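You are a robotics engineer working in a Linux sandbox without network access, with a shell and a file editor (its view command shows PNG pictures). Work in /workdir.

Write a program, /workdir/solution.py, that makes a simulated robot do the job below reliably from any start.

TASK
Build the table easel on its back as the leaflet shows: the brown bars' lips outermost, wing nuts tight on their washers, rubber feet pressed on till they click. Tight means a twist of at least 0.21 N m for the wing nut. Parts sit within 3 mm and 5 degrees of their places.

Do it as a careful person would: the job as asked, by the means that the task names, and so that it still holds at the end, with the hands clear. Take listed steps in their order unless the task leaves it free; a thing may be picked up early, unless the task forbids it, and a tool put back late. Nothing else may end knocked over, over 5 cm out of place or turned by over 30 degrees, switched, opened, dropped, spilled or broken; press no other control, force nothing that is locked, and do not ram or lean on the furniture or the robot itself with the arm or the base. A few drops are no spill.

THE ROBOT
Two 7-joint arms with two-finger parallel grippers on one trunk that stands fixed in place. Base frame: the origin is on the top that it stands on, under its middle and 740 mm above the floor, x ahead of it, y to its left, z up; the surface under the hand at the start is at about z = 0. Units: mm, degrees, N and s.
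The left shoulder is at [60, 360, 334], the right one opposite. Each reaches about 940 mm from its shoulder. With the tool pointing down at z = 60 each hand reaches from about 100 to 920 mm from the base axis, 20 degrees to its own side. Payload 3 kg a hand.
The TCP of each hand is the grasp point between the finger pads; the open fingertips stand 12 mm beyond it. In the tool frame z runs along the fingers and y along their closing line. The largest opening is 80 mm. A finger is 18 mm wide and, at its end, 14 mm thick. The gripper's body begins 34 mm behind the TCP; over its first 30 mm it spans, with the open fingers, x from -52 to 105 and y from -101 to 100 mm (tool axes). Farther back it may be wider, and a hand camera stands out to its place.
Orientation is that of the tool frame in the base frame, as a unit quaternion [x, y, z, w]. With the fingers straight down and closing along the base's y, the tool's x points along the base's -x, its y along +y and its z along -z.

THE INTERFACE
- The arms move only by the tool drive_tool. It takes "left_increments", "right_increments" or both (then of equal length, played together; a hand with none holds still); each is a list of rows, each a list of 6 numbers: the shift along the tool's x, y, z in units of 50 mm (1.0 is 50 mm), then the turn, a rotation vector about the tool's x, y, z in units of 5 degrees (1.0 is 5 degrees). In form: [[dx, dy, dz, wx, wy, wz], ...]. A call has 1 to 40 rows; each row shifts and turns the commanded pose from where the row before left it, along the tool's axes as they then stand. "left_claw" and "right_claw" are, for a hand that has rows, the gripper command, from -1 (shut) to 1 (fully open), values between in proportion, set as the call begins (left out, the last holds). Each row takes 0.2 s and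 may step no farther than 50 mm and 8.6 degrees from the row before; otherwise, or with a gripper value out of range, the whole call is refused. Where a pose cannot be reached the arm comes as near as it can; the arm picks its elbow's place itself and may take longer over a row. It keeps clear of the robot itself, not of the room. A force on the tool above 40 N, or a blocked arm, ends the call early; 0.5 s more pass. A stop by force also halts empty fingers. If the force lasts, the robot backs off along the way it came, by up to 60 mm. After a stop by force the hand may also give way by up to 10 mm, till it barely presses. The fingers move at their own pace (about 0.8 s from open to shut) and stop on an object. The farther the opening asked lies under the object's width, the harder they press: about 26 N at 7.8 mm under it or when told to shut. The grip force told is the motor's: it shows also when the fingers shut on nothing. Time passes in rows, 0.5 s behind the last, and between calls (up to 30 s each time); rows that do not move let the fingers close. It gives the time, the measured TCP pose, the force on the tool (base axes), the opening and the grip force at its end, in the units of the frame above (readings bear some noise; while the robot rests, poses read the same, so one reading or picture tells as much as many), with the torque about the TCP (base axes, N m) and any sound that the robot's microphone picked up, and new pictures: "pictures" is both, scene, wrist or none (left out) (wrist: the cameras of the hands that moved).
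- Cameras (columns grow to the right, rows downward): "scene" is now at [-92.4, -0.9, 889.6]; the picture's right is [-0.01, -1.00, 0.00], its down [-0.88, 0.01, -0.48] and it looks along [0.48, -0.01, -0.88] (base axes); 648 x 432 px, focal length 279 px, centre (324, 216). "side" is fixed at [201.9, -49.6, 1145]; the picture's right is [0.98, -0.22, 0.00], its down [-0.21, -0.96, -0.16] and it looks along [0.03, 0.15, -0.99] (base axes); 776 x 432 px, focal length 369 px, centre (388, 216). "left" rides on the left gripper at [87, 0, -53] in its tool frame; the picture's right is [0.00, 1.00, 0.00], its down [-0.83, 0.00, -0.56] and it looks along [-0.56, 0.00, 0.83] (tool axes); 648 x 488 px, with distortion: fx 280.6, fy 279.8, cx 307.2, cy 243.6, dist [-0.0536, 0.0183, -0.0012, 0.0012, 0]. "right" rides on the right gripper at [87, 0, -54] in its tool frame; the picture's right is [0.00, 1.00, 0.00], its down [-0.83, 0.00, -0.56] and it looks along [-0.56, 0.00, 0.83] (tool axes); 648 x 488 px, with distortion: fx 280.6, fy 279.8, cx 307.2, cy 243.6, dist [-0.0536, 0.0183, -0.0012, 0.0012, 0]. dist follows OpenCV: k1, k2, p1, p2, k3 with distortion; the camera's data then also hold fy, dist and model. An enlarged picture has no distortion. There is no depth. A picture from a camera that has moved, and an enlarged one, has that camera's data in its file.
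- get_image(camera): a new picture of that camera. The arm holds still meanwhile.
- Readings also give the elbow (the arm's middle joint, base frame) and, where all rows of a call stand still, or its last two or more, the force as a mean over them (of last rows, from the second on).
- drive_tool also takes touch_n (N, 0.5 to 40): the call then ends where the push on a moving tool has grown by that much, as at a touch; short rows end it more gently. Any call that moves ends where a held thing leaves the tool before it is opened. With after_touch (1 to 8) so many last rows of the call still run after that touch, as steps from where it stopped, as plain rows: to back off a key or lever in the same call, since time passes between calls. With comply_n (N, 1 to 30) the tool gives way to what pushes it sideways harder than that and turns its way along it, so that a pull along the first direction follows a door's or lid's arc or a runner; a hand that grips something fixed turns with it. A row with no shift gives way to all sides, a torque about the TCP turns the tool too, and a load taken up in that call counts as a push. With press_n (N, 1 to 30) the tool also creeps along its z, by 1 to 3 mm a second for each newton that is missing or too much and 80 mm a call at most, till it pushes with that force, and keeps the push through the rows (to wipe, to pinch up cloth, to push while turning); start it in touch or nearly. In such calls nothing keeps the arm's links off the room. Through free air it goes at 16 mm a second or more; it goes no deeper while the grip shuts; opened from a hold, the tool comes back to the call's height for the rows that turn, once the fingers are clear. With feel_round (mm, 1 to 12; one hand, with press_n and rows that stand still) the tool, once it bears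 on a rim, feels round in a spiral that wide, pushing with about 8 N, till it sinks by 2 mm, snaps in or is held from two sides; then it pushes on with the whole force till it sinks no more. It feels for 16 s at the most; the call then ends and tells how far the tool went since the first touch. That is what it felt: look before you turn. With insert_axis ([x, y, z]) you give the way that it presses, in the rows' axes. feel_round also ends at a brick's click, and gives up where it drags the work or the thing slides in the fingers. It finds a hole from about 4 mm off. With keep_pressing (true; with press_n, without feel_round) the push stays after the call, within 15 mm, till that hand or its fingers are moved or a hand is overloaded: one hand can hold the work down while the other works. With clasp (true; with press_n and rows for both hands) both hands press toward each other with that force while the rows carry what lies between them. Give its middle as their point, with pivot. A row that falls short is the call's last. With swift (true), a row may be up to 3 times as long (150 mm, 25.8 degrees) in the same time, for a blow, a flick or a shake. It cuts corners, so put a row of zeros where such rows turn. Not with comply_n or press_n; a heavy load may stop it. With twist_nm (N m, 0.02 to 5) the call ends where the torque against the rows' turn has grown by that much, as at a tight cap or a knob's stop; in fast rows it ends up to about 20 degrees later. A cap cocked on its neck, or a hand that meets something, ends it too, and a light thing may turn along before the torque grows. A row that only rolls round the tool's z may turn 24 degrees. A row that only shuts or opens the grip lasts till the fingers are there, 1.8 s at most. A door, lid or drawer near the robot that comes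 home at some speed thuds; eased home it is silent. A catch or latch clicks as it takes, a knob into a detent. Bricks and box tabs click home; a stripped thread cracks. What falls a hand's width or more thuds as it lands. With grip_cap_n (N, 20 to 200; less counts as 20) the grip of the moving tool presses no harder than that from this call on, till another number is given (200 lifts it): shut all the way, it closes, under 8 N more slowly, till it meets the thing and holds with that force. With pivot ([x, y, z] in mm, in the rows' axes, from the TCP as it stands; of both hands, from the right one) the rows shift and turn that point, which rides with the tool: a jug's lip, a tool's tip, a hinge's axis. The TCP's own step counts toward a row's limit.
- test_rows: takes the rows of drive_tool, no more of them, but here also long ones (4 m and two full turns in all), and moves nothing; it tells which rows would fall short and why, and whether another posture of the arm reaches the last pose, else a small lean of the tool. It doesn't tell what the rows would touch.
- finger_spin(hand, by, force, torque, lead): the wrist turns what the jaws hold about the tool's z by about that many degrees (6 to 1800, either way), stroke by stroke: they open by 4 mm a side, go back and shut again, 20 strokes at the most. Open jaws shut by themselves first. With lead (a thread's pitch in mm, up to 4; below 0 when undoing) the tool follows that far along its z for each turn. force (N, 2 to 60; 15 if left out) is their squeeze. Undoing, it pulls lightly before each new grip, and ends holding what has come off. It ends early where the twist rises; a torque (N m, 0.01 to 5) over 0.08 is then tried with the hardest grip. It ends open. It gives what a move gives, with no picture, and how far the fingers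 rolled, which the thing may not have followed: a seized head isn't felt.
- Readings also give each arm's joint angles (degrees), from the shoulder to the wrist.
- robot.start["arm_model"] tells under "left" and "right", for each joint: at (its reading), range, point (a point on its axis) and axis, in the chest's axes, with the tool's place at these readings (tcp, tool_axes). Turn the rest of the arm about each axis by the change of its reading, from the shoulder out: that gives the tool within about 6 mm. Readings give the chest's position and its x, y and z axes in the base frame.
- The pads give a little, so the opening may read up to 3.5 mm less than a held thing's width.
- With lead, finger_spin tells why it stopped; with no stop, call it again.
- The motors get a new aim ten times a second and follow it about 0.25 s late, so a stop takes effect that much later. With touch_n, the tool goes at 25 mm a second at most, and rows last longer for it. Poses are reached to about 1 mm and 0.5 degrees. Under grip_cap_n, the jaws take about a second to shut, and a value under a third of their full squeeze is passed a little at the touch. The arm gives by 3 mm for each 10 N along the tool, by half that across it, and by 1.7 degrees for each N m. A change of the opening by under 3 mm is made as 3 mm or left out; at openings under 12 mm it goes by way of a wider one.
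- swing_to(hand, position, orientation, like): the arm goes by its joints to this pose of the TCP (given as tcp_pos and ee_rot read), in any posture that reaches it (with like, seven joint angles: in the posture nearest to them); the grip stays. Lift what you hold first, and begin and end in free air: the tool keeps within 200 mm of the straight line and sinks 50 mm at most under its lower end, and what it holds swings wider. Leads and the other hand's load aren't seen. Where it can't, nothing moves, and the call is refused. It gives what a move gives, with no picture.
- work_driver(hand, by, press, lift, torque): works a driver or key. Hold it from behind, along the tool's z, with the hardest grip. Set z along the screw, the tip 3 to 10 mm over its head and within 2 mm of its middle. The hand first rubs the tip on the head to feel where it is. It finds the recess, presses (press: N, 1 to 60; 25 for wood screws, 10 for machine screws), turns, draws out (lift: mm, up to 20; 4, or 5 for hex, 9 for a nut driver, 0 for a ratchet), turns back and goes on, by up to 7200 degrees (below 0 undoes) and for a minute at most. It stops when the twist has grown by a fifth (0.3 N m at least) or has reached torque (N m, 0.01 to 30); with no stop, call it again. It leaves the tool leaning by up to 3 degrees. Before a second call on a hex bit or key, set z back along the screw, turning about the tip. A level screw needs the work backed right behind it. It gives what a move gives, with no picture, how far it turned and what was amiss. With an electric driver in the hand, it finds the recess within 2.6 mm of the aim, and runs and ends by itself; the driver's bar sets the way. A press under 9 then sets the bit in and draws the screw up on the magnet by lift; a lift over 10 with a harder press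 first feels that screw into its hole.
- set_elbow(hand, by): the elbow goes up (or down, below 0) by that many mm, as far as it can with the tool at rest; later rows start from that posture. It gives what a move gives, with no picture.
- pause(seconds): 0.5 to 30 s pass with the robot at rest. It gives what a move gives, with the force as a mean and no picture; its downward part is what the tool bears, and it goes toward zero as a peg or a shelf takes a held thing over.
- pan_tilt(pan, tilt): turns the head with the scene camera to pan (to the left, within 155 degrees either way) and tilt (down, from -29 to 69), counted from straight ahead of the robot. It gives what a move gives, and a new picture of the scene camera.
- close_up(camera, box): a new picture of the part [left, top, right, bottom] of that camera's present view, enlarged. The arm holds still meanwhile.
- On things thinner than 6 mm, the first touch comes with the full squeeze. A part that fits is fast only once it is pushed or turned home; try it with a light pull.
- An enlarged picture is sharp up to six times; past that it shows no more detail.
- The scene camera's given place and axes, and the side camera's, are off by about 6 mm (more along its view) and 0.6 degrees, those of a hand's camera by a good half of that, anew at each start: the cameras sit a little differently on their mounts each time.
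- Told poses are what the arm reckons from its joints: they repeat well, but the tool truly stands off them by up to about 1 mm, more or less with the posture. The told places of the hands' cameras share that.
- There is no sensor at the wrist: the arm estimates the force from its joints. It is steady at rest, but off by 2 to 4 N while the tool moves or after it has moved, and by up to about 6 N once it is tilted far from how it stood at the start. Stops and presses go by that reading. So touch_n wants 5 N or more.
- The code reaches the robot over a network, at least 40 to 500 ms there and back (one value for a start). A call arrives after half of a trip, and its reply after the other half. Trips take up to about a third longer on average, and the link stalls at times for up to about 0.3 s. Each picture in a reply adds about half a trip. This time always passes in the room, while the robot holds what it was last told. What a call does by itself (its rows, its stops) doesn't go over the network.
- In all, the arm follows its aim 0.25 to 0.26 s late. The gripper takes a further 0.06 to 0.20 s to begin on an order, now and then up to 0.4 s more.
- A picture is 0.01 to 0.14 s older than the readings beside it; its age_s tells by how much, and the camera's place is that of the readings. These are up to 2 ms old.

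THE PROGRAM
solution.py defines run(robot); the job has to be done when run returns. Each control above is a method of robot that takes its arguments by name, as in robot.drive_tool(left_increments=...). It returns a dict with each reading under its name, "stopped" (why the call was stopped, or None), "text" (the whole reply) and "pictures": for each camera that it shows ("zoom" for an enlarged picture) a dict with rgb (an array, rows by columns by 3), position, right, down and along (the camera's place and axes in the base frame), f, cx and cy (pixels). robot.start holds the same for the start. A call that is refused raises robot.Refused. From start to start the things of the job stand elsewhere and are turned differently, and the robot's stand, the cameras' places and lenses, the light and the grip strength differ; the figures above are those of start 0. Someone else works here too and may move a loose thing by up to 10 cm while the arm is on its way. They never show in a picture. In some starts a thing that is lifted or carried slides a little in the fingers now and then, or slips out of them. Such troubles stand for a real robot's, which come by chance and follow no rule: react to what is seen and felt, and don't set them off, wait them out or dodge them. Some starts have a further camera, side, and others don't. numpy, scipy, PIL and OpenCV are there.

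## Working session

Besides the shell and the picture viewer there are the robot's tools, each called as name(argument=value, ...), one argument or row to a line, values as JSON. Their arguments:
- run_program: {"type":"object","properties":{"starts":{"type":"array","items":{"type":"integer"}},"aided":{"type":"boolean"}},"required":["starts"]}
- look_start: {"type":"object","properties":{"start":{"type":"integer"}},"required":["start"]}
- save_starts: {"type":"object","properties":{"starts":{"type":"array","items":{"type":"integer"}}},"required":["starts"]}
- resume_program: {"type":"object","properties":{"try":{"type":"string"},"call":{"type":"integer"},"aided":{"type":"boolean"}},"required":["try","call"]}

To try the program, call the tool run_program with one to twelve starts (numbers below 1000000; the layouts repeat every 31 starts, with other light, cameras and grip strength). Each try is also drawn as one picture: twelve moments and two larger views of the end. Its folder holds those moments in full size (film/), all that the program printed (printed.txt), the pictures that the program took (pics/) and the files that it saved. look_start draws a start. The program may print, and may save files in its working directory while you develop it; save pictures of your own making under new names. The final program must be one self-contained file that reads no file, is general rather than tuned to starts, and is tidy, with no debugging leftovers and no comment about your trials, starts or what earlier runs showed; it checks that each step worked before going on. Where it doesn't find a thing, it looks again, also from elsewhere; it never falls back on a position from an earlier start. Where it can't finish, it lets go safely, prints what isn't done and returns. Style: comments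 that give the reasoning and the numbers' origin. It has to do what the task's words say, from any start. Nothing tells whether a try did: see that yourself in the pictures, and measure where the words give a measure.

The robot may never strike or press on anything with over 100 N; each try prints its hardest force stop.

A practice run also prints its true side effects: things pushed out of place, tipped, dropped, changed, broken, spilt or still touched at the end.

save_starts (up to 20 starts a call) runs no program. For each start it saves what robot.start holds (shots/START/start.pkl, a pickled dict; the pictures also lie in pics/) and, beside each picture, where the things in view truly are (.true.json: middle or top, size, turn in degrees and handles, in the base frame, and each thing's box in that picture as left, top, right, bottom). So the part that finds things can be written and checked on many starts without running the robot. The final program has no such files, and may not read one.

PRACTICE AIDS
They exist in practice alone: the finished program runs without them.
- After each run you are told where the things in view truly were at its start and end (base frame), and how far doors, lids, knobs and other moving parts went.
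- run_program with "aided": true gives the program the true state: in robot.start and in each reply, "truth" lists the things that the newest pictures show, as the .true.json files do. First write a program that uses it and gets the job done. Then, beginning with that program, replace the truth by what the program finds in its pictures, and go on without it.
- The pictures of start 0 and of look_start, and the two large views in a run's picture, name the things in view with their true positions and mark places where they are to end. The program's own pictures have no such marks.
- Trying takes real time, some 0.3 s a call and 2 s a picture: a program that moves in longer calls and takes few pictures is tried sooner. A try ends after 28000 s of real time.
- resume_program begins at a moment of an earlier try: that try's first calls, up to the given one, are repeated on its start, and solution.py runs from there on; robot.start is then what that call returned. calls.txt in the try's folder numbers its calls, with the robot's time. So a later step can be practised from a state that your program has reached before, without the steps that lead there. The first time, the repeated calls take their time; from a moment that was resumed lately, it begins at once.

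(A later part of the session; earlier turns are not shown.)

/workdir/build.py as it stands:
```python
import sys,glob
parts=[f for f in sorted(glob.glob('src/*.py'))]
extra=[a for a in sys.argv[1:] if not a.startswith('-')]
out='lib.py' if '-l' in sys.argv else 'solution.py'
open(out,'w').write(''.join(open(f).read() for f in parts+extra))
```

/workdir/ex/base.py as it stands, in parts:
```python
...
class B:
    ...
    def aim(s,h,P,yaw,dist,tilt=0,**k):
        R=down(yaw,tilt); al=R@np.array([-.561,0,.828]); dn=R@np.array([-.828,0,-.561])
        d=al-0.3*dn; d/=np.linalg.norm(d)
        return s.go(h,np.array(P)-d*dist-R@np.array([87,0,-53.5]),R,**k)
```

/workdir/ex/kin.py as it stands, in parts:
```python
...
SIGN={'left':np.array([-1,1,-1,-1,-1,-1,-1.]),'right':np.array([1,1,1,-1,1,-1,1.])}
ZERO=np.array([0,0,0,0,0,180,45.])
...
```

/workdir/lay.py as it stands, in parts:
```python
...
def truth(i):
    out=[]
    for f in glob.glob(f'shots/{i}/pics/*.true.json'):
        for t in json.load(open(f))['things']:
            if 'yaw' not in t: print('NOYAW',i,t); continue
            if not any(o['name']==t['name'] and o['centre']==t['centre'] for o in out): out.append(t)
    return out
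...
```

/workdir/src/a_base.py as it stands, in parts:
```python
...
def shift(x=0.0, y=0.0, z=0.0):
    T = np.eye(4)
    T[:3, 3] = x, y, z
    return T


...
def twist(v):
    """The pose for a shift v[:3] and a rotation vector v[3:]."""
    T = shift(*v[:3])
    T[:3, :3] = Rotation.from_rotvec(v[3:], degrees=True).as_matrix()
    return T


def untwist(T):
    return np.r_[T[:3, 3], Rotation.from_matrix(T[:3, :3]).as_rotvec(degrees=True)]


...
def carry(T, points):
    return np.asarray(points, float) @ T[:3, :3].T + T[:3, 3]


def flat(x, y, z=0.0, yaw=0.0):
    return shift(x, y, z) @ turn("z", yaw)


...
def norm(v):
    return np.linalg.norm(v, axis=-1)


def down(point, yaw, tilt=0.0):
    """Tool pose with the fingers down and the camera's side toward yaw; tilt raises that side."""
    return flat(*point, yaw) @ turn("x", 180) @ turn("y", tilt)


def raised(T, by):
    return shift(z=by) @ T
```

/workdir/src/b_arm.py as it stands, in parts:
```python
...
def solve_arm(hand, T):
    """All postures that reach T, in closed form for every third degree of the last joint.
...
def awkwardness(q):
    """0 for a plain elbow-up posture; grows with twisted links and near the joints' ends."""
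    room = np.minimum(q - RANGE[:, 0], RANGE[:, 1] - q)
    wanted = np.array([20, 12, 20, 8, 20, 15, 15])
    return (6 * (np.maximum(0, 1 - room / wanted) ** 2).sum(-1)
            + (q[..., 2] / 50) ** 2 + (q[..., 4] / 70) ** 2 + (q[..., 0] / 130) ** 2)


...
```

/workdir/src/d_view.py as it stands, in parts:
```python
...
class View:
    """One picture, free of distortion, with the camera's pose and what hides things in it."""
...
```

View /workdir/start0/pics/000_scene.png

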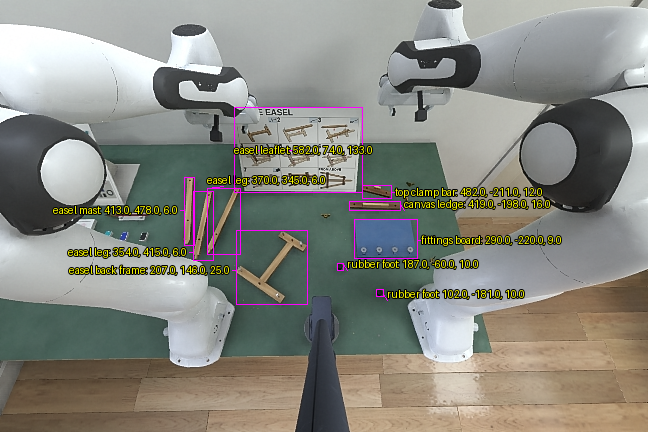

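```bash
cd /workdir && ls pics runs ex && python3 -c "
import lay
for t in lay.truth(0): print(t)
" && cat ex/base.py ex/e5.py
```

```text
ex:
base.py
e1.py
e2.py
e3.py
e4.py
e5.py
kin.py

pics:
a.png
b.png
lay.png
leaf.png
m0.png
m1.png

runs:
003_start0
004_start0
005_start11
005_start15
005_start25
005_start5
006_start0
007_start0
008_start0
009_start0
{'name': 'easel back frame', 'centre': [207.0, 146.0, 25.0], 'size': [199.0, 180.0, 50.0], 'yaw': -34.0, 'tilt': 0, 'foot_top_z': [0.0, 50.0], 'box': [336, 176, 412, 240]}
{'name': 'easel leg', 'centre': [370.0, 345.0, 6.0], 'size': [12.0, 18.0, 266.0], 'yaw': -11.0, 'tilt': 90, 'foot_top_z': [0.0, 12.0], 'box': [372, 139, 455, 147]}
{'name': 'easel leg', 'centre': [354.0, 415.0, 6.0], 'size': [12.0, 18.0, 266.0], 'yaw': 3.0, 'tilt': 90, 'foot_top_z': [0.0, 12.0], 'box': [363, 116, 433, 135]}
{'name': 'easel mast', 'centre': [413.0, 478.0, 6.0], 'size': [280.0, 20.0, 12.0], 'yaw': -170.0, 'tilt': 0, 'foot_top_z': [0.0, 12.0], 'box': [376, 86, 450, 119]}
{'name': 'canvas ledge', 'centre': [419.0, -198.0, 16.0], 'size': [184.0, 24.0, 32.0], 'yaw': -93.0, 'tilt': 0, 'foot_top_z': [0.0, 32.0], 'box': [460, 277, 480, 341]}
{'name': 'top clamp bar', 'centre': [482.0, -211.0, 12.0], 'size': [108.0, 24.0, 24.0], 'yaw': -108.0, 'tilt': 0, 'foot_top_z': [0.0, 24.0], 'box': [486, 290, 497, 328]}
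{'name': 'wing nut', 'centre': [512.0, -343.0, 9.0], 'size': [33.0, 14.0, 18.0], 'yaw': -103.0, 'tilt': 0, 'foot_top_z': [0.0, 18.0]}
{'name': 'wing nut', 'centre': [450.0, -319.0, 9.0], 'size': [33.0, 14.0, 18.0], 'yaw': -179.0, 'tilt': 0, 'foot_top_z': [0.0, 18.0], 'box': [485, 345, 496, 350]}
{'name': 'wing nut', 'centre': [207.0, -368.0, 9.0], 'size': [33.0, 14.0, 18.0], 'yaw': 138.0, 'tilt': 0, 'foot_top_z': [0.0, 18.0], 'box': [409, 380, 419, 388]}
{'name': 'rubber foot', 'centre': [102.0, -181.0, 10.0], 'size': [18.0, 18.0, 20.0], 'yaw': 97.0, 'tilt': 0, 'foot_top_z': [0.0, 20.0], 'box': [362, 323, 368, 330]}
{'name': 'rubber foot', 'centre': [187.0, -60.0, 10.0], 'size': [18.0, 18.0, 20.0], 'yaw': 169.0, 'tilt': 0, 'foot_top_z': [0.0, 20.0]}
{'name': 'easel leaflet', 'centre': [582.0, 74.0, 133.0], 'size': [420.0, 193.0, 265.0], 'yaw': -91.0, 'tilt': 0, 'foot_top_z': [0.0, 265.0], 'box': [454, 108, 576, 283]}
{'name': 'fittings board', 'centre': [290.0, -220.0, 9.0], 'size': [200.0, 140.0, 17.0], 'yaw': -90.0, 'tilt': 0, 'foot_top_z': [0.0, 17.0], 'box': [400, 287, 461, 365]}
import numpy as np, cv2, time, pickle
from scipy.spatial.transform import Rotation as Rot
np.set_printoptions(precision=2,suppress=True,linewidth=200)
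def down(yaw,tilt=0):
    # yaw: heading of the tool's +x (camera side); tilt>0: camera side goes up
    return (Rot.from_euler('z',yaw-180,degrees=True)*Rot.from_quat([0,1,0,0])*Rot.from_euler('y',tilt,degrees=True)).as_matrix()
class B:
    def __init__(s,robot): s.r=robot; s.last=robot.start; s.pics=[]
    def pose(s,h): return np.array(s.last[h+'_tcp_pos'],float),Rot.from_quat(s.last[h+'_ee_rot']).as_matrix()
    def rows(s,h,p,R,step=40,ang=8,n=None,frm=None):
        p0,R0=frm or s.pose(h); w=Rot.from_matrix(R0.T@R).as_rotvec(degrees=True)
        n=n or max(1,int(np.ceil(max(np.linalg.norm(p-p0)/step,np.linalg.norm(w)/ang))))
        return [list((R0@Rot.from_rotvec(w*i/n,degrees=True).as_matrix()).T@(p-p0)/n/50)+list(w/n/5) for i in range(n)]
    def drive(s,h,rows,claw=None,**k):
        a={h+'_increments':[[float(v) for v in r] for r in rows]}
        if claw is not None: a[h+'_claw']=claw
        s.last=s.r.drive_tool(**a,**k); return s.last
    def go(s,h,p,R=None,claw=None,step=40,ang=8,v=True,**k):
        p=np.array(p,float); R=s.pose(h)[1] if R is None else R
        t=time.time(); r=s.drive(h,s.rows(h,p,R,step,ang),claw,**k)
        q,Q=s.pose(h)
        if v: print('go',h,p,'err',q-p,Rot.from_matrix(Q@R.T).as_rotvec(degrees=True),'F',r[h+'_force'],'t',r['t'],'stop',r['stopped'],'real %.1f'%(time.time()-t))
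        return r
    def cam(s,h):
        p,R=s.pose(h); return p+R@np.array([87,0,-53.5]),R@np.array([[0,1,0],[-.828,0,-.561],[-.561,0,.828]]).T
    def zoom(s,h,P,half):
        c,C=s.cam(h); q=C.T@(np.array(P)-c); u=307+280*q[0]/q[2]; v=244+280*q[1]/q[2]; w=max(54,280*half/q[2])
        u=np.clip(u,w,648-w); v=np.clip(v,w*.75,488-w*.75)
        t=time.time(); r=s.r.close_up(camera=h,box=[int(u-w),int(v-w*.75),int(u+w),int(v+w*.75)])
        s.pics.append((h,dict(r['pictures']['zoom']),s.pose(h))); return r
    def aim(s,h,P,yaw,dist,tilt=0,**k):
        R=down(yaw,tilt); al=R@np.array([-.561,0,.828]); dn=R@np.array([-.828,0,-.561])
        d=al-0.3*dn; d/=np.linalg.norm(d)
        return s.go(h,np.array(P)-d*dist-R@np.array([87,0,-53.5]),R,**k)
def run(robot):
    b=B(robot); 
    swing(b,'right',[400,-300,300],down(180))
    def err(h,p,R):
        q,Q=b.pose(h); return np.r_[q-p,Rot.from_matrix(Q@R.T).as_rotvec(degrees=True)]
    f=open('log.txt','w')
    for p,yaw in (([300,50,100],90),([330,100,90],160),([280,0,80],-100)):
        p=np.array(p,float); R=down(yaw); swing(b,'left',p,R)
        print('swing',err('left',p,R),file=f)
        for i in range(2):
            b.drive('left',[[0]*6]); print('zero ',err('left',p,R),b.last['left_force'],file=f)
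        for i in range(4):
            b.go('left',p,R,v=False); print('corr ',err('left',p,R),b.last['left_force'],b.last['t'],file=f)
        for d in ([.3,0,0],[.6,0,0],[.6,.5,0],[.6,.5,-5],[.6,.5,-10],[.6,.5,-20]):
            b.go('left',p+d,R,v=False,step=2); print('step ',d,err('left',p+d,R),b.last['left_force'],file=f)
        for a in (.2,.4,.6):
            b.go('left',p,down(yaw+a),v=False); print('yaw ',a,err('left',p,down(yaw+a)),file=f)
    # frame views
    c=np.array([207,146,20.])
    for yaw,tilt,dist in ((146,15,230),(56,15,230),(-34,15,230),(-124,15,230),(146,-5,200),(56,-5,200),(-100,30,260),(100,30,260)):
        R=down(yaw,tilt); d=R@np.array([-.561,0,.828])-0.3*R@np.array([-.828,0,-.561]); d/=np.linalg.norm(d)
        p=c-d*dist-R@np.array([87,0,-53.5])
        h='right' if best('right',p,R) is not None else None
        if not h: continue
        if yaw==146 and tilt==15: swing(b,'left',[350,450,400],down(180))
        swing(b,h,p,R); b.zoom(h,c,150)
    for P,half,dist,views in (([365,400,6],190,300,((180,10),(90,15),(-100,10))),):
        swing(b,'right',[400,-300,300],down(180))
        for yaw,tilt in views:
            R=down(yaw,tilt); d=R@np.array([-.561,0,.828])-0.3*R@np.array([-.828,0,-.561]); d/=np.linalg.norm(d)
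            p=np.array(P)-d*dist-R@np.array([87,0,-53.5]); 
            if best('left',p,R) is not None: swing(b,'left',p,R); b.zoom('left',P,half)
    swing(b,'left',[350,450,400],down(180))
    for P,half,dist,views in (([440,-205,12],125,220,((180,10),(-90,10),(90,10))),([379,-18,9],25,130,((180,20),(180,-20),(90,-20),(-130,-20))),([187,-60,10],25,130,((0,-20),(-60,-20))),([242,-194,18],25,130,((0,20),(60,-20)))):
        for yaw,tilt in views:
            R=down(yaw,tilt); d=R@np.array([-.561,0,.828])-0.3*R@np.array([-.828,0,-.561]); d/=np.linalg.norm(d)
            p=np.array(P)-d*dist-R@np.array([87,0,-53.5]); 
            if best('right',p,R) is not None:
                q,Q=b.pose('right'); b.go('right',q+[0,0,max(0,150-q[2])],v=False); swing(b,'right',p+[0,0,60],R); b.go('right',p,v=False); b.zoom('right',P,half)
    pickle.dump(b.pics,open('zooms.pkl','wb'))
    print('\n'*3000)
```

View /workdir/pics/leaf.png

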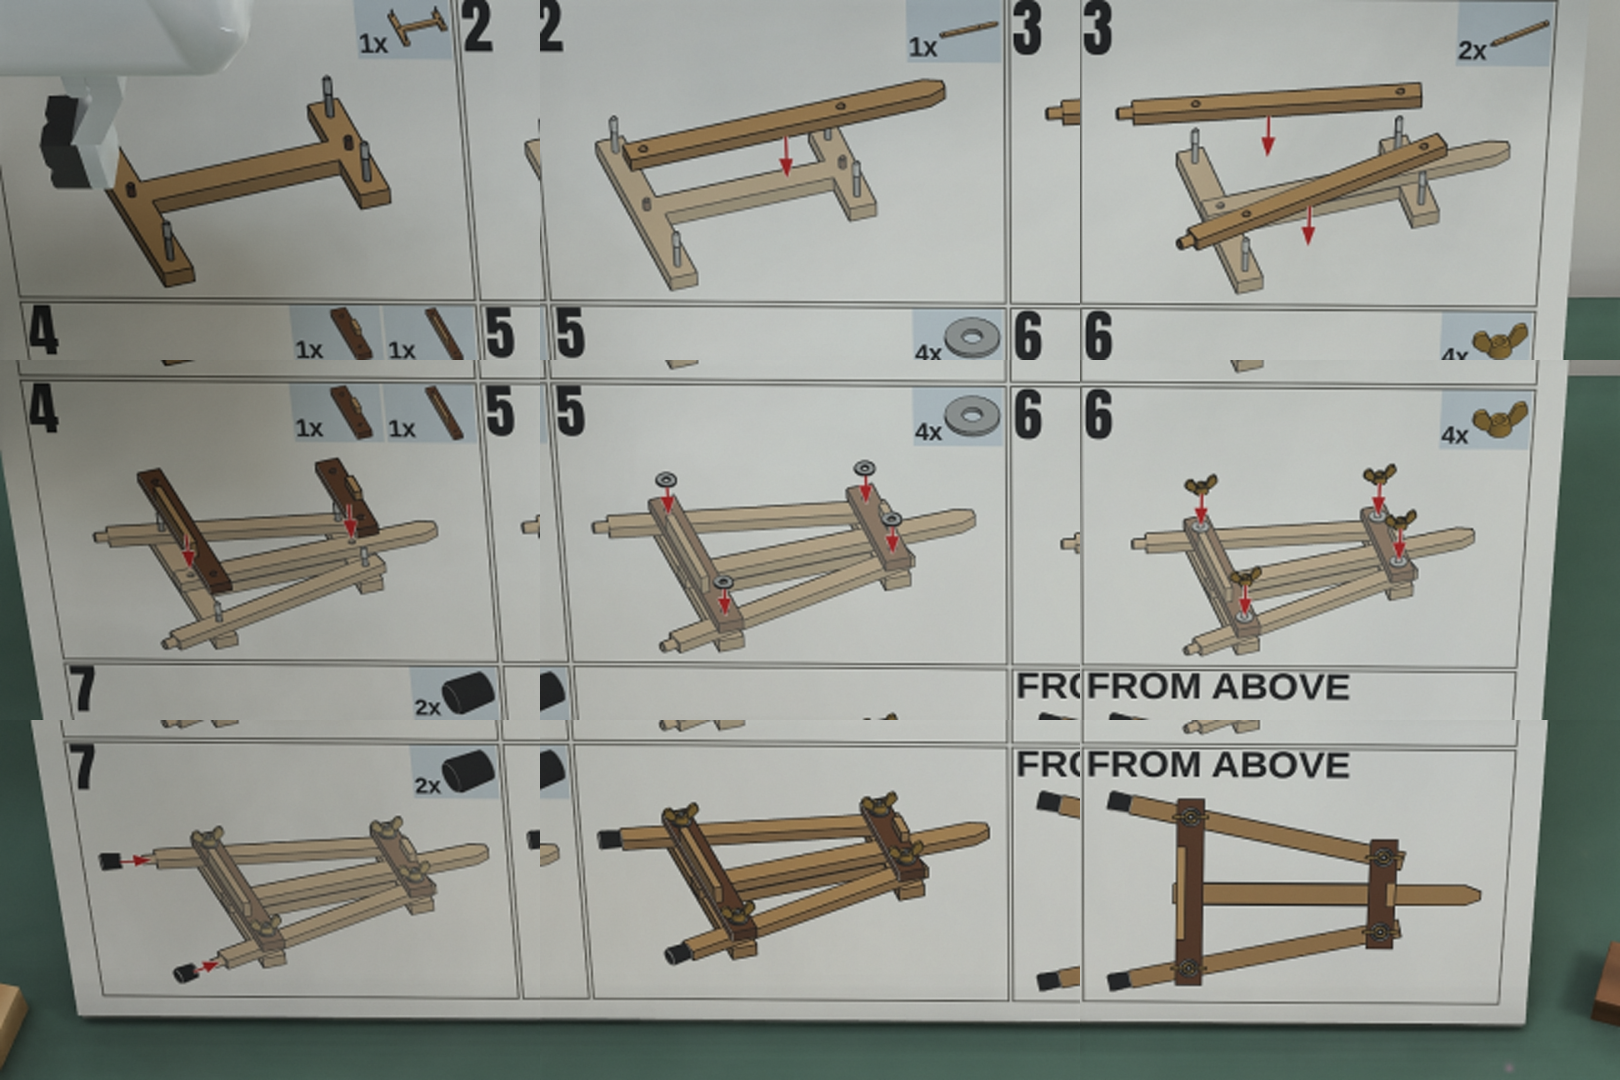

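View /workdir/pics/lay.png

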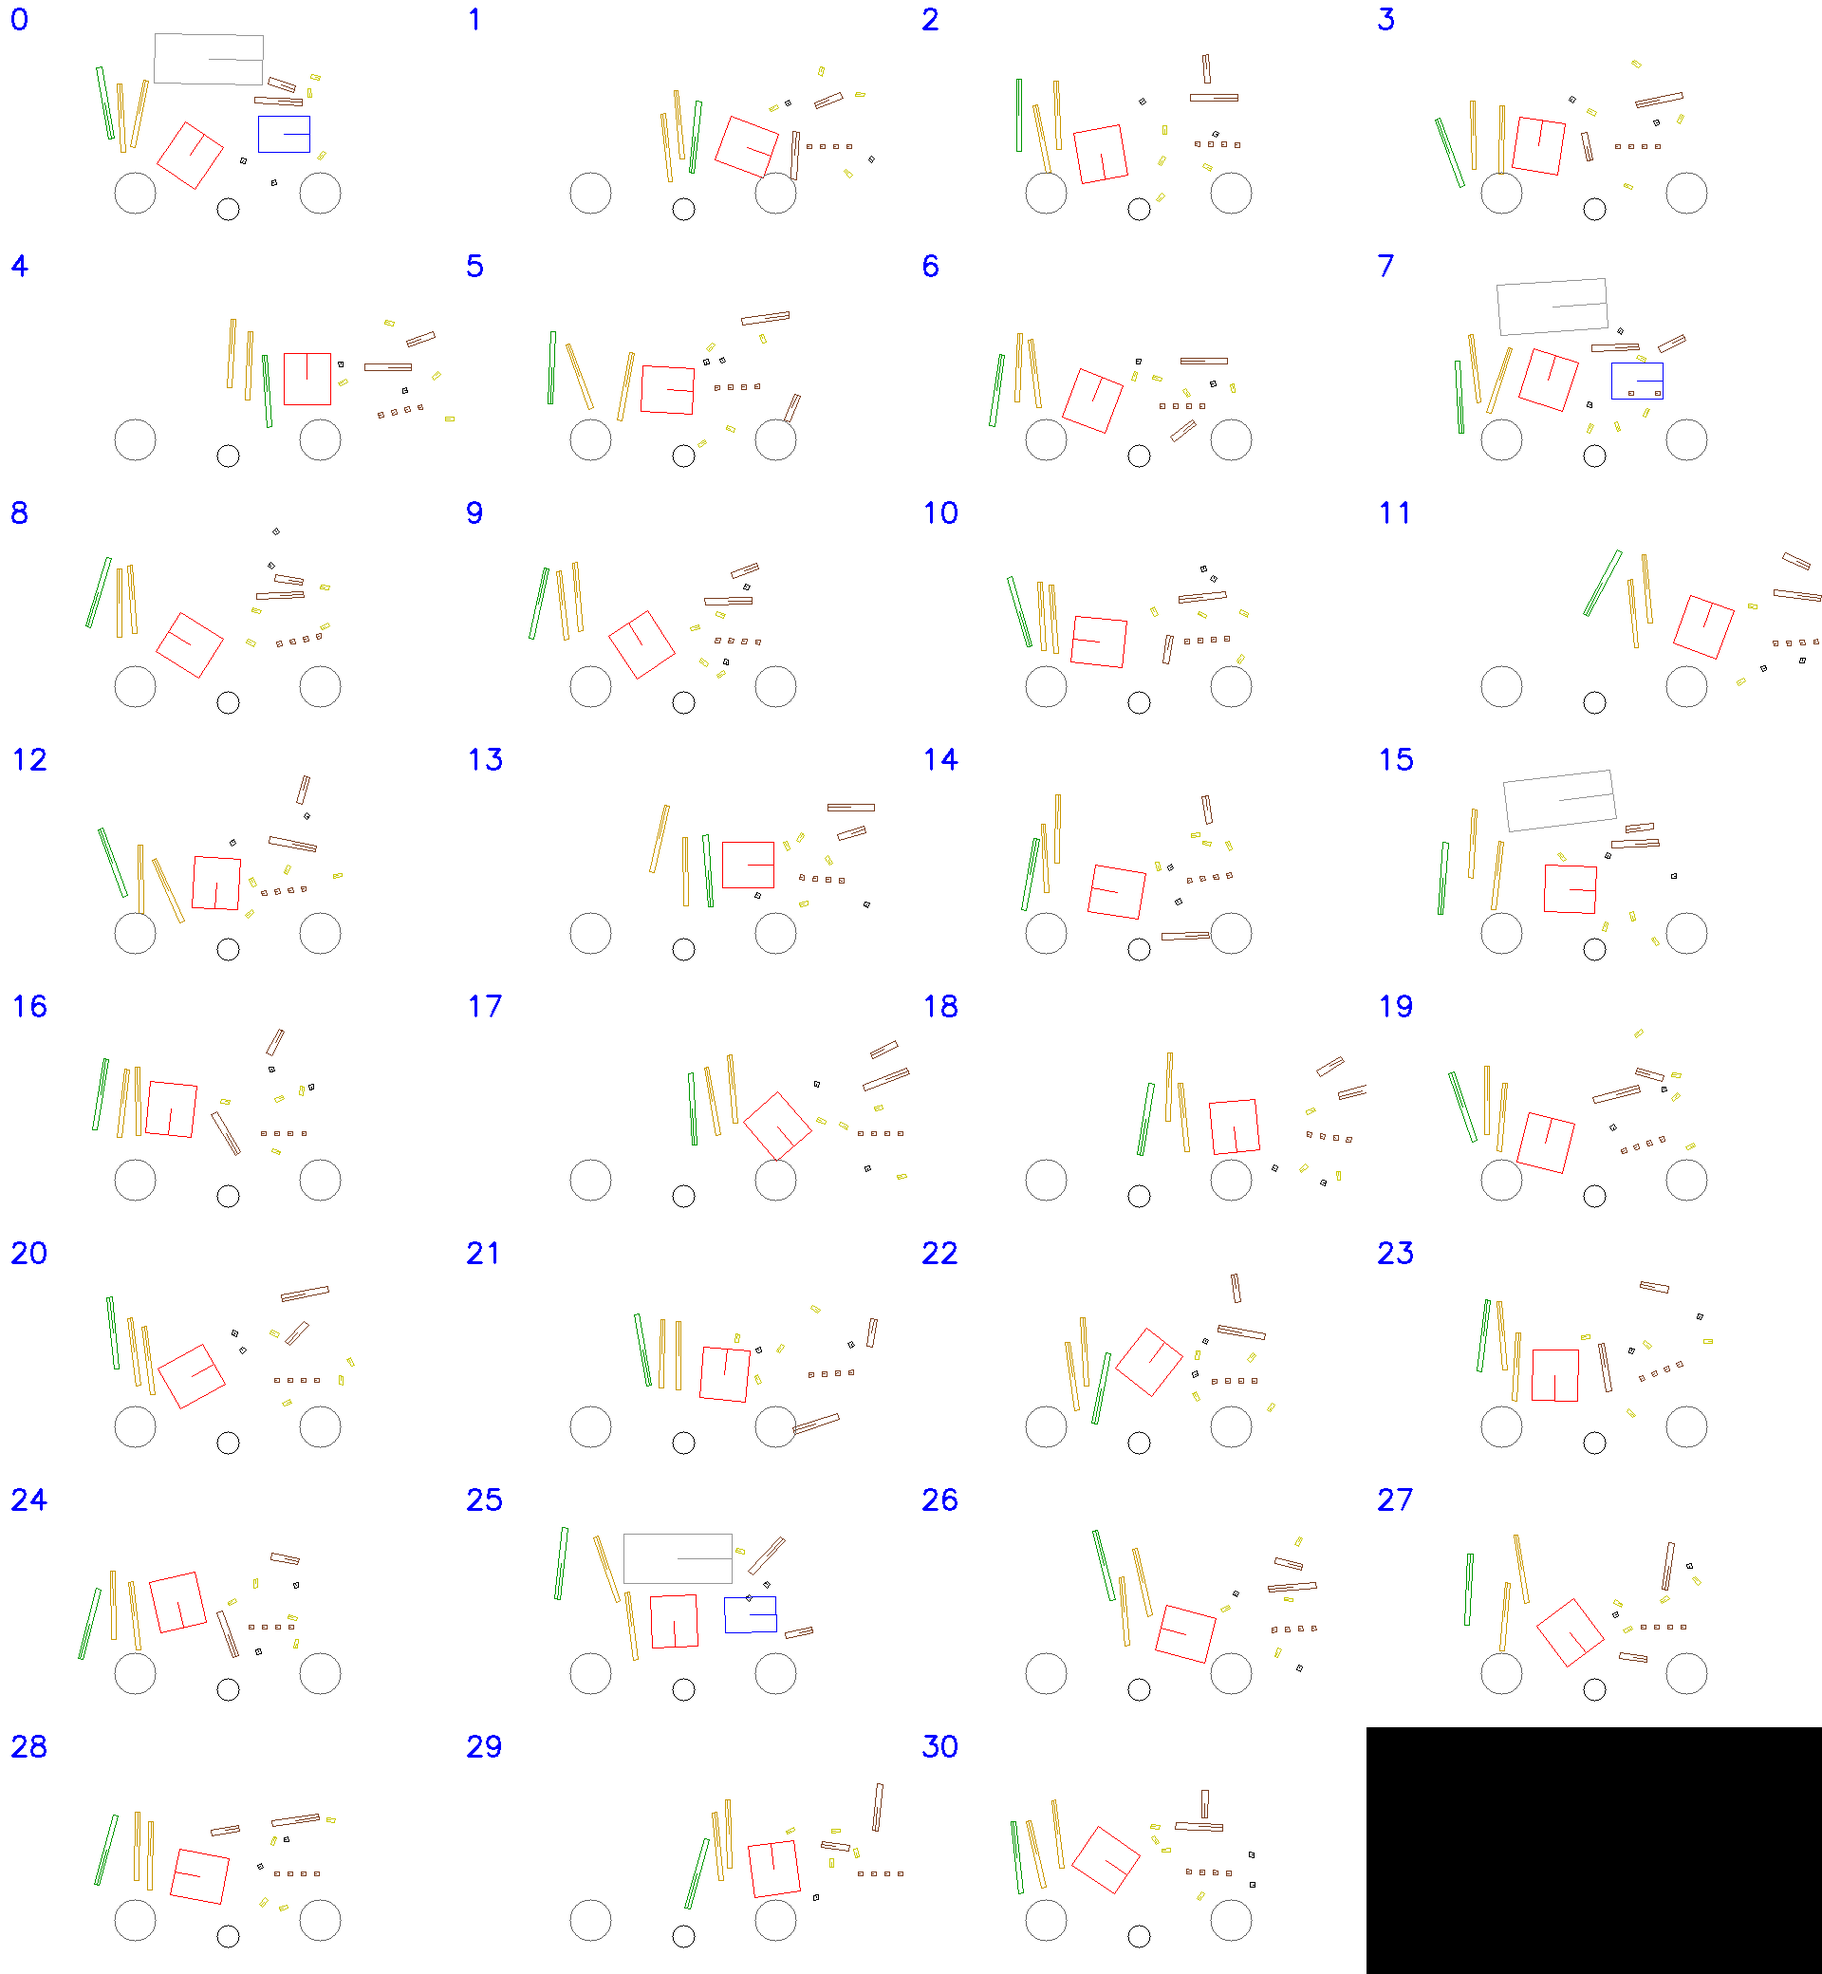

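```bash
cd /workdir && cat ex/kin.py | tail -40; cat runs/009_start0/calls.txt | head -20; ls runs/009_start0
```

```text
        c,s=np.cos(q[...,i]),np.sin(q[...,i]); ca,sa=np.cos(np.radians(al)),np.sin(np.radians(al))
        A=np.zeros(q.shape[:-1]+(4,4)); A[...,0,0]=c;A[...,0,1]=-s;A[...,0,3]=a
        A[...,1,0]=s*ca;A[...,1,1]=c*ca;A[...,1,2]=-sa;A[...,1,3]=-d*sa
        A[...,2,0]=s*sa;A[...,2,1]=c*sa;A[...,2,2]=ca;A[...,2,3]=d*ca;A[...,3,3]=1
        T=T@A; out.append(T)
    E=np.eye(4);E[:3,:3]=Rot.from_euler('z',135,degrees=True).as_matrix();E[2,3]=207
    out.append(T@E); return np.stack(out,-3)
def wrap(a): return (a+180)%360-180
def ik(h,p,R,q7=np.arange(-162,163,3.)):
    dot=lambda a,b:(a*b).sum(-1)[...,None]
    x7,y7,z7=(R@Rot.from_euler('z',-135,degrees=True).as_matrix()).T
    t=np.radians(np.repeat(q7,4))[:,None]; b6=np.resize([1,1,-1,-1],len(t))[:,None]; b2=np.resize([1,-1],len(t))[:,None]
    x6=np.cos(t)*x7-np.sin(t)*y7; z6=np.sin(t)*x7+np.cos(t)*y7; y6=-z7
    D=p-207*z7-88*x6-SH[h]
    A,Bq=384*316-82.5**2,82.5*700
    with np.errstate(invalid='ignore',divide='ignore'):
        q4=-np.arccos((dot(D,D)-316**2-384**2-2*82.5**2)/2/np.hypot(A,Bq))-np.arctan2(Bq,A)
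        s,c=np.sin(q4),np.cos(q4); Dx,Dy=316*s+82.5*c-82.5,316*c-82.5*s+384
        u,v=dot(x6,D),dot(y6,D); q6=np.arctan2(u,v)+b6*np.arccos(Dy/np.hypot(u,v))
        z5=np.sin(q6)*x6+np.cos(q6)*y6; x5=np.cos(q6)*x6-np.sin(q6)*y6
        x4=(D-Dy*z5)/Dx; q5=np.arctan2(dot(x4,z6),dot(x4,x5))
        z3=s*x4+c*z5; x3=c*x4-s*z5
        q2=b2*np.arccos(z3[:,2:]); q1=np.arctan2(b2*z3[:,1:2],b2*z3[:,:1])
    q3=np.arctan2(dot(x3,np.c_[-np.sin(q1),np.cos(q1),0*q1]),dot(x3,np.c_[np.cos(q2)*np.cos(q1),np.cos(q2)*np.sin(q1),-np.sin(q2)]))
    q=np.degrees(np.c_[q1,q2,q3,q4,q5,q6,t]); q[:,5]=(q[:,5]+70)%360-70
    return q[((q>=LIM[:,0])&(q<=LIM[:,1])).all(1)]
NOM=np.array([0,0,0,-120,0,120,0.])
def best(h,p,R,ref=None):
    q=ik(h,np.array(p,float),R)
    if not len(q): return None
    m=np.minimum(q-LIM[:,0],LIM[:,1]-q)
    c=(np.maximum(0,15-m)**2).sum(1)*20+q[:,2]**2+.3*q[:,4]**2+.05*q[:,0]**2
    return q[c.argmin()]
def swing(b,h,p,R,q=None):
    q=best(h,p,R) if q is None else q
    t=time.time(); t0=b.last['t']
    try: b.last=b.r.swing_to(hand=h,position=[float(v) for v in p],orientation=[float(v) for v in Rot.from_matrix(R).as_quat()],like=[float(v) for v in (q-ZERO)*SIGN[h]])
    except b.r.Refused as e: print('refused',h,p,q,e); return
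    g=SIGN[h]*np.array(b.last[h+'_joint angles'])+ZERO; P,Q=b.pose(h)
    print('swing',h,p,'q',q.round(),'dq',(g-q).round(1),'err',P-p,Rot.from_matrix(Q@R.T).as_rotvec(degrees=True),'dt %.1f real %.1f'%(b.last['t']-t0,time.time()-t),b.last['stopped'],[l for l in b.last['text'].split('\n') if not l.startswith(('left','right','chest','head','t:'))])
1 1.7 s swing_to
2 3.7 s swing_to
3 4.6 s drive_tool
4 5.5 s drive_tool
5 6.5 s drive_tool
6 7.4 s drive_tool
7 8.2 s drive_tool
8 9.2 s drive_tool
9 10.1 s drive_tool
10 11.0 s drive_tool
11 12.0 s drive_tool
12 13.3 s drive_tool
13 14.6 s drive_tool
14 16.3 s drive_tool
15 17.3 s drive_tool
16 18.2 s drive_tool
17 19.1 s drive_tool
18 21.4 s swing_to
19 22.3 s drive_tool
20 23.2 s drive_tool
calls.txt
film
film.png
log.txt
pics
printed.txt
solution.py
zooms.pkl
```

```bash
cd /workdir && cat > ex/h.py <<'EOF'

import pickle,time
np.set_printoptions(precision=2,suppress=True,linewidth=200)
CAM=shift(87,0,-53.5); CAM[:3,:3]=Rotation.from_matrix(np.array([[0,1,0],[-.828,0,-.561],[-.561,0,.828]]).T).as_matrix()
class X:
    def __init__(s,robot):
        s.r=robot; s.last=robot.start; s.pics=[]; s.aim={h:s.pose(h) for h in HANDS}; s.f=open('log.txt','w'); s.n=0
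    def log(s,*a): print(*a,file=s.f,flush=True)
    def pose(s,h):
        T=shift(*s.last[h+'_tcp_pos']); T[:3,:3]=Rotation.from_quat(s.last[h+'_ee_rot']).as_matrix(); return T
    def q(s,h): return SIGN[h]*np.array(s.last[h+'_joint angles'])+ZERO
    def extra(s): return [l for l in s.last['text'].split('\n') if not l.startswith(('left_','right_','chest','head','t:','left joints','right joints')) and l.strip()]
    def rep(s,what,h):
        s.n+=1; r=s.last; P=s.pose(h); e=np.r_[P[:3,3]-s.aim[h][:3,3],untwist(P@inv(s.aim[h]))[3:]]
        s.log(s.n,'%.1f'%r['t'],what,h[0],P[:3,3],'err',e,'F',np.array(r[h+'_force']),'M',np.array(r[h+'_wrist_torque']),'open',r[h+'_opening'],r[h+'_gripper_force'],'STOP '+str(r['stopped']) if r['stopped'] else '',s.extra() or '')
    def call(s,name,h,**k):
        s.last=getattr(s.r,name)(**k); s.rep(name,h); return s.last
    def best(s,h,T,ref=None):
        q=solve_arm(h,T)
        if not len(q): return None
        c=awkwardness(q)
        if ref is not None: c=c+(((q-ref)/60)**2).sum(1)
        return q[c.argmin()]
    def swing(s,h,T,q=None):
        q=s.best(h,T) if q is None else q
        s.aim[h]=T
        return s.call('swing_to',h,hand=h,position=T[:3,3].tolist(),orientation=Rotation.from_matrix(T[:3,:3]).as_quat().tolist(),like=((q-ZERO)*SIGN[h]).tolist())
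    def rows(s,h,T,step,ang):
        A=s.aim[h]; w=untwist(inv(A)@T)[3:]; d=T[:3,3]-A[:3,3]
        n=max(1,int(np.ceil(max(norm(d)/step,norm(w)/ang)-1e-6)))
        s.aim[h]=T
        return [np.r_[(A@twist(np.r_[0,0,0,w*i/n]))[:3,:3].T@d/n/50,w/n/5].tolist() for i in range(n)]
    def go(s,h,*Ts,step=30,ang=8,open=None,still=0,**k):
        rows=sum((s.rows(h,T,step,ang) for T in Ts),[])+[[0.]*6]*still
        k[h+'_increments']=rows
        if open is not None: k[h+'_claw']=open/40-1
        return s.call('drive_tool',h,**k)
    def grip(s,h,open,**k): return s.go(h,still=1,open=open,**k)
    def up(s,h,by,**k): return s.go(h,raised(s.aim[h],by),**k)
    def zoom(s,h,P,half,tag='',**info):
        q=carry(inv(s.pose(h)@CAM),P); u=307+280*q[0]/q[2]; v=244+280*q[1]/q[2]; w=min(320,max(54,280*half/q[2]))
        u=np.clip(u,w,648-w); v=np.clip(v,w*.75,488-w*.75)
        r=s.r.close_up(camera=h,box=[int(u-w),int(v-w*.75),int(u+w),int(v+w*.75)]); s.n+=1
        p=dict(r['pictures']['zoom']); s.pics.append(dict(hand=h,pic=p,tool=s.pose(h),opening=s.last[h+'_opening'],tag=tag,**info)); s.log(s.n,'zoom',len(s.pics)-1,tag)
        pickle.dump(s.pics,open('zooms.pkl','wb'))
        return p
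    def view(s,h,P,half,fix=np.eye(4),tag='',mat=None):
        return View(s.zoom(h,P,half,tag),fix,mat,s.pose(h),s.last[h+'_opening'])
    def eye(s,P,yaw,dist,tilt=0):
        T=down((0,0,0),yaw,tilt); C=T@CAM; d=C[:3,2]-.3*C[:3,1]; d/=norm(d)
        return shift(*(np.array(P)-d*dist-C[:3,3]))@T
def run(robot):
    x=X(robot)
    try: main(x)
    except Exception:
        import traceback; x.log(traceback.format_exc())
    print('\n'*3000)
EOF
cat > ex/p1.py <<'EOF'
def main(x):
    F0=flat(207.25,145.97,0,-33.6); F=flat(290,130,0,-90)
    h='left'
    x.up(h,100); x.swing(h,down((207.25,145.97,130),-33.6+180)); 
    x.go(h,down((207.25,145.97,40),146.4),open=45)
    x.zoom(h,carry(F0,(-80,0,20)),110,'frame near')
    x.go(h,down((207.25,145.97,5),146.4),step=5,touch_n=8); x.grip(h,45)
    x.aim[h]=x.pose(h)
    x.go(h,down((207.25,145.97,14),146.4),step=5)
    x.grip(h,0); x.up(h,40,step=10); x.zoom(h,carry(F0,(-80,0,60)),110,'frame held')
    x.go(h,down((290,130,54),90),step=15,ang=5); x.go(h,down((290,130,14),90),step=8); x.grip(h,45); x.up(h,100)
    for yaw,tilt,dist in ((90,20,220),(180,20,220),(-90,20,220),(0,20,220),(135,0,200),(45,0,200)):
        x.swing(h,x.eye((290,130,20),yaw,dist,tilt)); x.zoom(h,(290,130,20),140,'frame')
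    for c,yaw in (((413,478),-170),((354,415),3),((370,345),-11)):
        for e in (-1,1):
            P=carry(flat(*c,0,yaw),(e*95,0,6))
            x.swing(h,x.eye(P,90 if c[1]<400 else 180,170,20)); x.zoom(h,P,62,'stick')
EOF
python3 build.py ex/h.py ex/p1.py
```

```text
(no output)
```

run_program(
  starts=[0],
)

```text
start 0: the program ran to its end; ended at 2 s after 2 calls; force stops 0; side effects: none; picture: runs/010_start0/film.png
truly, at the start (base frame, mm): easel back frame middle [207.0, 146.0, 25.0], turned -34.0 degrees; easel leg middle [370.0, 345.0, 6.0], turned -11.0 degrees; easel leg middle [354.0, 415.0, 6.0], turned 3.0 degrees; easel mast middle [413.0, 478.0, 6.0], turned -170.0 degrees; canvas ledge middle [419.0, -198.0, 16.0], turned -93.0 degrees; top clamp bar middle [482.0, -211.0, 12.0], turned -108.0 degrees; wing nut middle [512.0, -343.0, 9.0], turned -103.0 degrees; wing nut middle [450.0, -319.0, 9.0], turned -179.0 degrees; wing nut middle [207.0, -368.0, 9.0], turned 138.0 degrees; rubber foot middle [102.0, -181.0, 10.0], turned 97.0 degrees; rubber foot middle [187.0, -60.0, 10.0], turned 169.0 degrees; easel leaflet middle [582.0, 74.0, 133.0], turned -91.0 degrees; fittings board middle [290.0, -220.0, 9.0], turned -90.0 degrees
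truly, at the end (base frame, mm): easel back frame middle [207.0, 146.0, 25.0], turned -34.0 degrees; easel leg middle [370.0, 345.0, 6.0], turned -11.0 degrees; easel leg middle [354.0, 415.0, 6.0], turned 3.0 degrees; easel mast middle [413.0, 478.0, 6.0], turned -170.0 degrees; canvas ledge middle [419.0, -198.0, 16.0], turned -93.0 degrees; top clamp bar middle [482.0, -211.0, 12.0], turned -108.0 degrees; wing nut middle [512.0, -343.0, 9.0], turned -103.0 degrees; wing nut middle [450.0, -319.0, 9.0], turned -179.0 degrees; wing nut middle [207.0, -368.0, 9.0], turned 138.0 degrees; rubber foot middle [102.0, -181.0, 10.0], turned 97.0 degrees; rubber foot middle [187.0, -60.0, 10.0], turned 169.0 degrees; easel leaflet middle [582.0, 74.0, 133.0], turned -91.0 degrees; fittings board middle [290.0, -220.0, 9.0], turned -90.0 degrees
```

```bash
cd /workdir && cat runs/010_start0/log.txt
```

```text
1 1.5 drive_tool l [531.8 272.7 374.5] err [-0.4  -0.2   0.3   0.   -0.11  0.  ] F [ 1.3 -1.7 -0.1] M [0.16 0.18 0.07] open 80.0 0.1  
Traceback (most recent call last):
  File "solution.py", line 537, in run
    try: main(x)
         ~~~~^^^
  File "solution.py", line 544, in main
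    x.up(h,100); x.swing(h,down((207.25,145.97,130),-33.6+180));
                 ~~~~~~~^^^^^^^^^^^^^^^^^^^^^^^^^^^^^^^^^^^^^^^
  File "solution.py", line 510, in swing
    return s.call('swing_to',h,hand=h,position=T[:3,3].tolist(),orientation=Rotation.from_matrix(T[:3,:3]).as_quat().tolist(),like=((q-ZERO)*SIGN[h]).tolist())
           ~~~~~~^^^^^^^^^^^^^^^^^^^^^^^^^^^^^^^^^^^^^^^^^^^^^^^^^^^^^^^^^^^^^^^^^^^^^^^^^^^^^^^^^^^^^^^^^^^^^^^^^^^^^^^^^^^^^^^^^^^^^^^^^^^^^^^^^^^^^^^^^^^^^^
  File "solution.py", line 500, in call
    s.last=getattr(s.r,name)(**k); s.rep(name,h); return s.last
           ~~~~~~~~~~~~~~~~~^^^^^
Refused: it found no way there; nothing moved
```

```bash
cd /workdir && python3 - <<'EOF'
s=open('ex/h.py').read()
s=s.replace("""        s.aim[h]=T
        return s.call('swing_to',h,hand=h,position=T[:3,3].tolist(),orientation=Rotation.from_matrix(T[:3,:3]).as_quat().tolist(),like=((q-ZERO)*SIGN[h]).tolist())""",
"""        old=s.aim[h]; s.aim[h]=T
        try: return s.call('swing_to',h,hand=h,position=T[:3,3].tolist(),orientation=Rotation.from_matrix(T[:3,:3]).as_quat().tolist(),like=((q-ZERO)*SIGN[h]).tolist())
        except s.r.Refused as e:
            s.log('REFUSED',e,s.q(h),q); s.aim[h]=old; s.go(h,T)""")
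open('ex/h.py','w').write(s)
s=open('ex/p1.py').read()
s=s.replace("""    h='left'
    x.up(h,100);""","""    x.up('left',100); x.swing('left',down((350,520,400),180))
    h='right'
    x.up(h,60);""").replace("    for c,yaw in","    x.swing(h,down((400,-350,350),180)); h='left'\n    for yaw,tilt,dist in ((90,20,220),(180,20,220),(-90,20,220),(0,20,220),(135,0,200),(-135,0,200)):\n        x.swing(h,x.eye((290,130,20),yaw,dist,tilt)); x.zoom(h,(290,130,20),140,'frame')\n    for c,yaw in")
open('ex/p1.py','w').write(s)
EOF
python3 build.py ex/h.py ex/p1.py
```

```text
(no output)
```

run_program(
  starts=[0],
  aided=true,
)

```text
start 0: the program ran to its end; ended at 98 s after 54 calls; force stops 0; side effects: none; picture: runs/011_start0/film.png
truly, at the start (base frame, mm): easel back frame middle [207.0, 146.0, 25.0], turned -34.0 degrees; easel leg middle [370.0, 345.0, 6.0], turned -11.0 degrees; easel leg middle [354.0, 415.0, 6.0], turned 3.0 degrees; easel mast middle [413.0, 478.0, 6.0], turned -170.0 degrees; canvas ledge middle [419.0, -198.0, 16.0], turned -93.0 degrees; top clamp bar middle [482.0, -211.0, 12.0], turned -108.0 degrees; wing nut middle [512.0, -343.0, 9.0], turned -103.0 degrees; wing nut middle [450.0, -319.0, 9.0], turned -179.0 degrees; wing nut middle [207.0, -368.0, 9.0], turned 138.0 degrees; rubber foot middle [102.0, -181.0, 10.0], turned 97.0 degrees; rubber foot middle [187.0, -60.0, 10.0], turned 169.0 degrees; easel leaflet middle [582.0, 74.0, 133.0], turned -91.0 degrees; fittings board middle [290.0, -220.0, 9.0], turned -90.0 degrees
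truly, at the end (base frame, mm): easel back frame middle [290.0, 129.0, 25.0], turned -90.0 degrees; easel leg middle [370.0, 345.0, 6.0], turned -11.0 degrees; easel leg middle [354.0, 415.0, 6.0], turned 3.0 degrees; easel mast middle [413.0, 478.0, 6.0], turned -170.0 degrees; canvas ledge middle [419.0, -198.0, 16.0], turned -93.0 degrees; top clamp bar middle [482.0, -211.0, 12.0], turned -108.0 degrees; easel washer middle [242.0, -142.0, 18.0], turned 90.0 degrees; easel washer middle [242.0, -194.0, 18.0], turned 90.0 degrees; easel washer middle [242.0, -246.0, 18.0], turned 90.0 degrees; easel washer middle [242.0, -298.0, 18.0], turned 90.0 degrees; wing nut middle [379.0, -18.0, 9.0], turned -94.0 degrees; wing nut middle [512.0, -343.0, 9.0], turned -103.0 degrees; wing nut middle [450.0, -319.0, 9.0], turned -179.0 degrees; wing nut middle [207.0, -368.0, 9.0], turned 138.0 degrees; rubber foot middle [102.0, -181.0, 10.0], turned 97.0 degrees; rubber foot middle [187.0, -60.0, 10.0], turned 169.0 degrees
```

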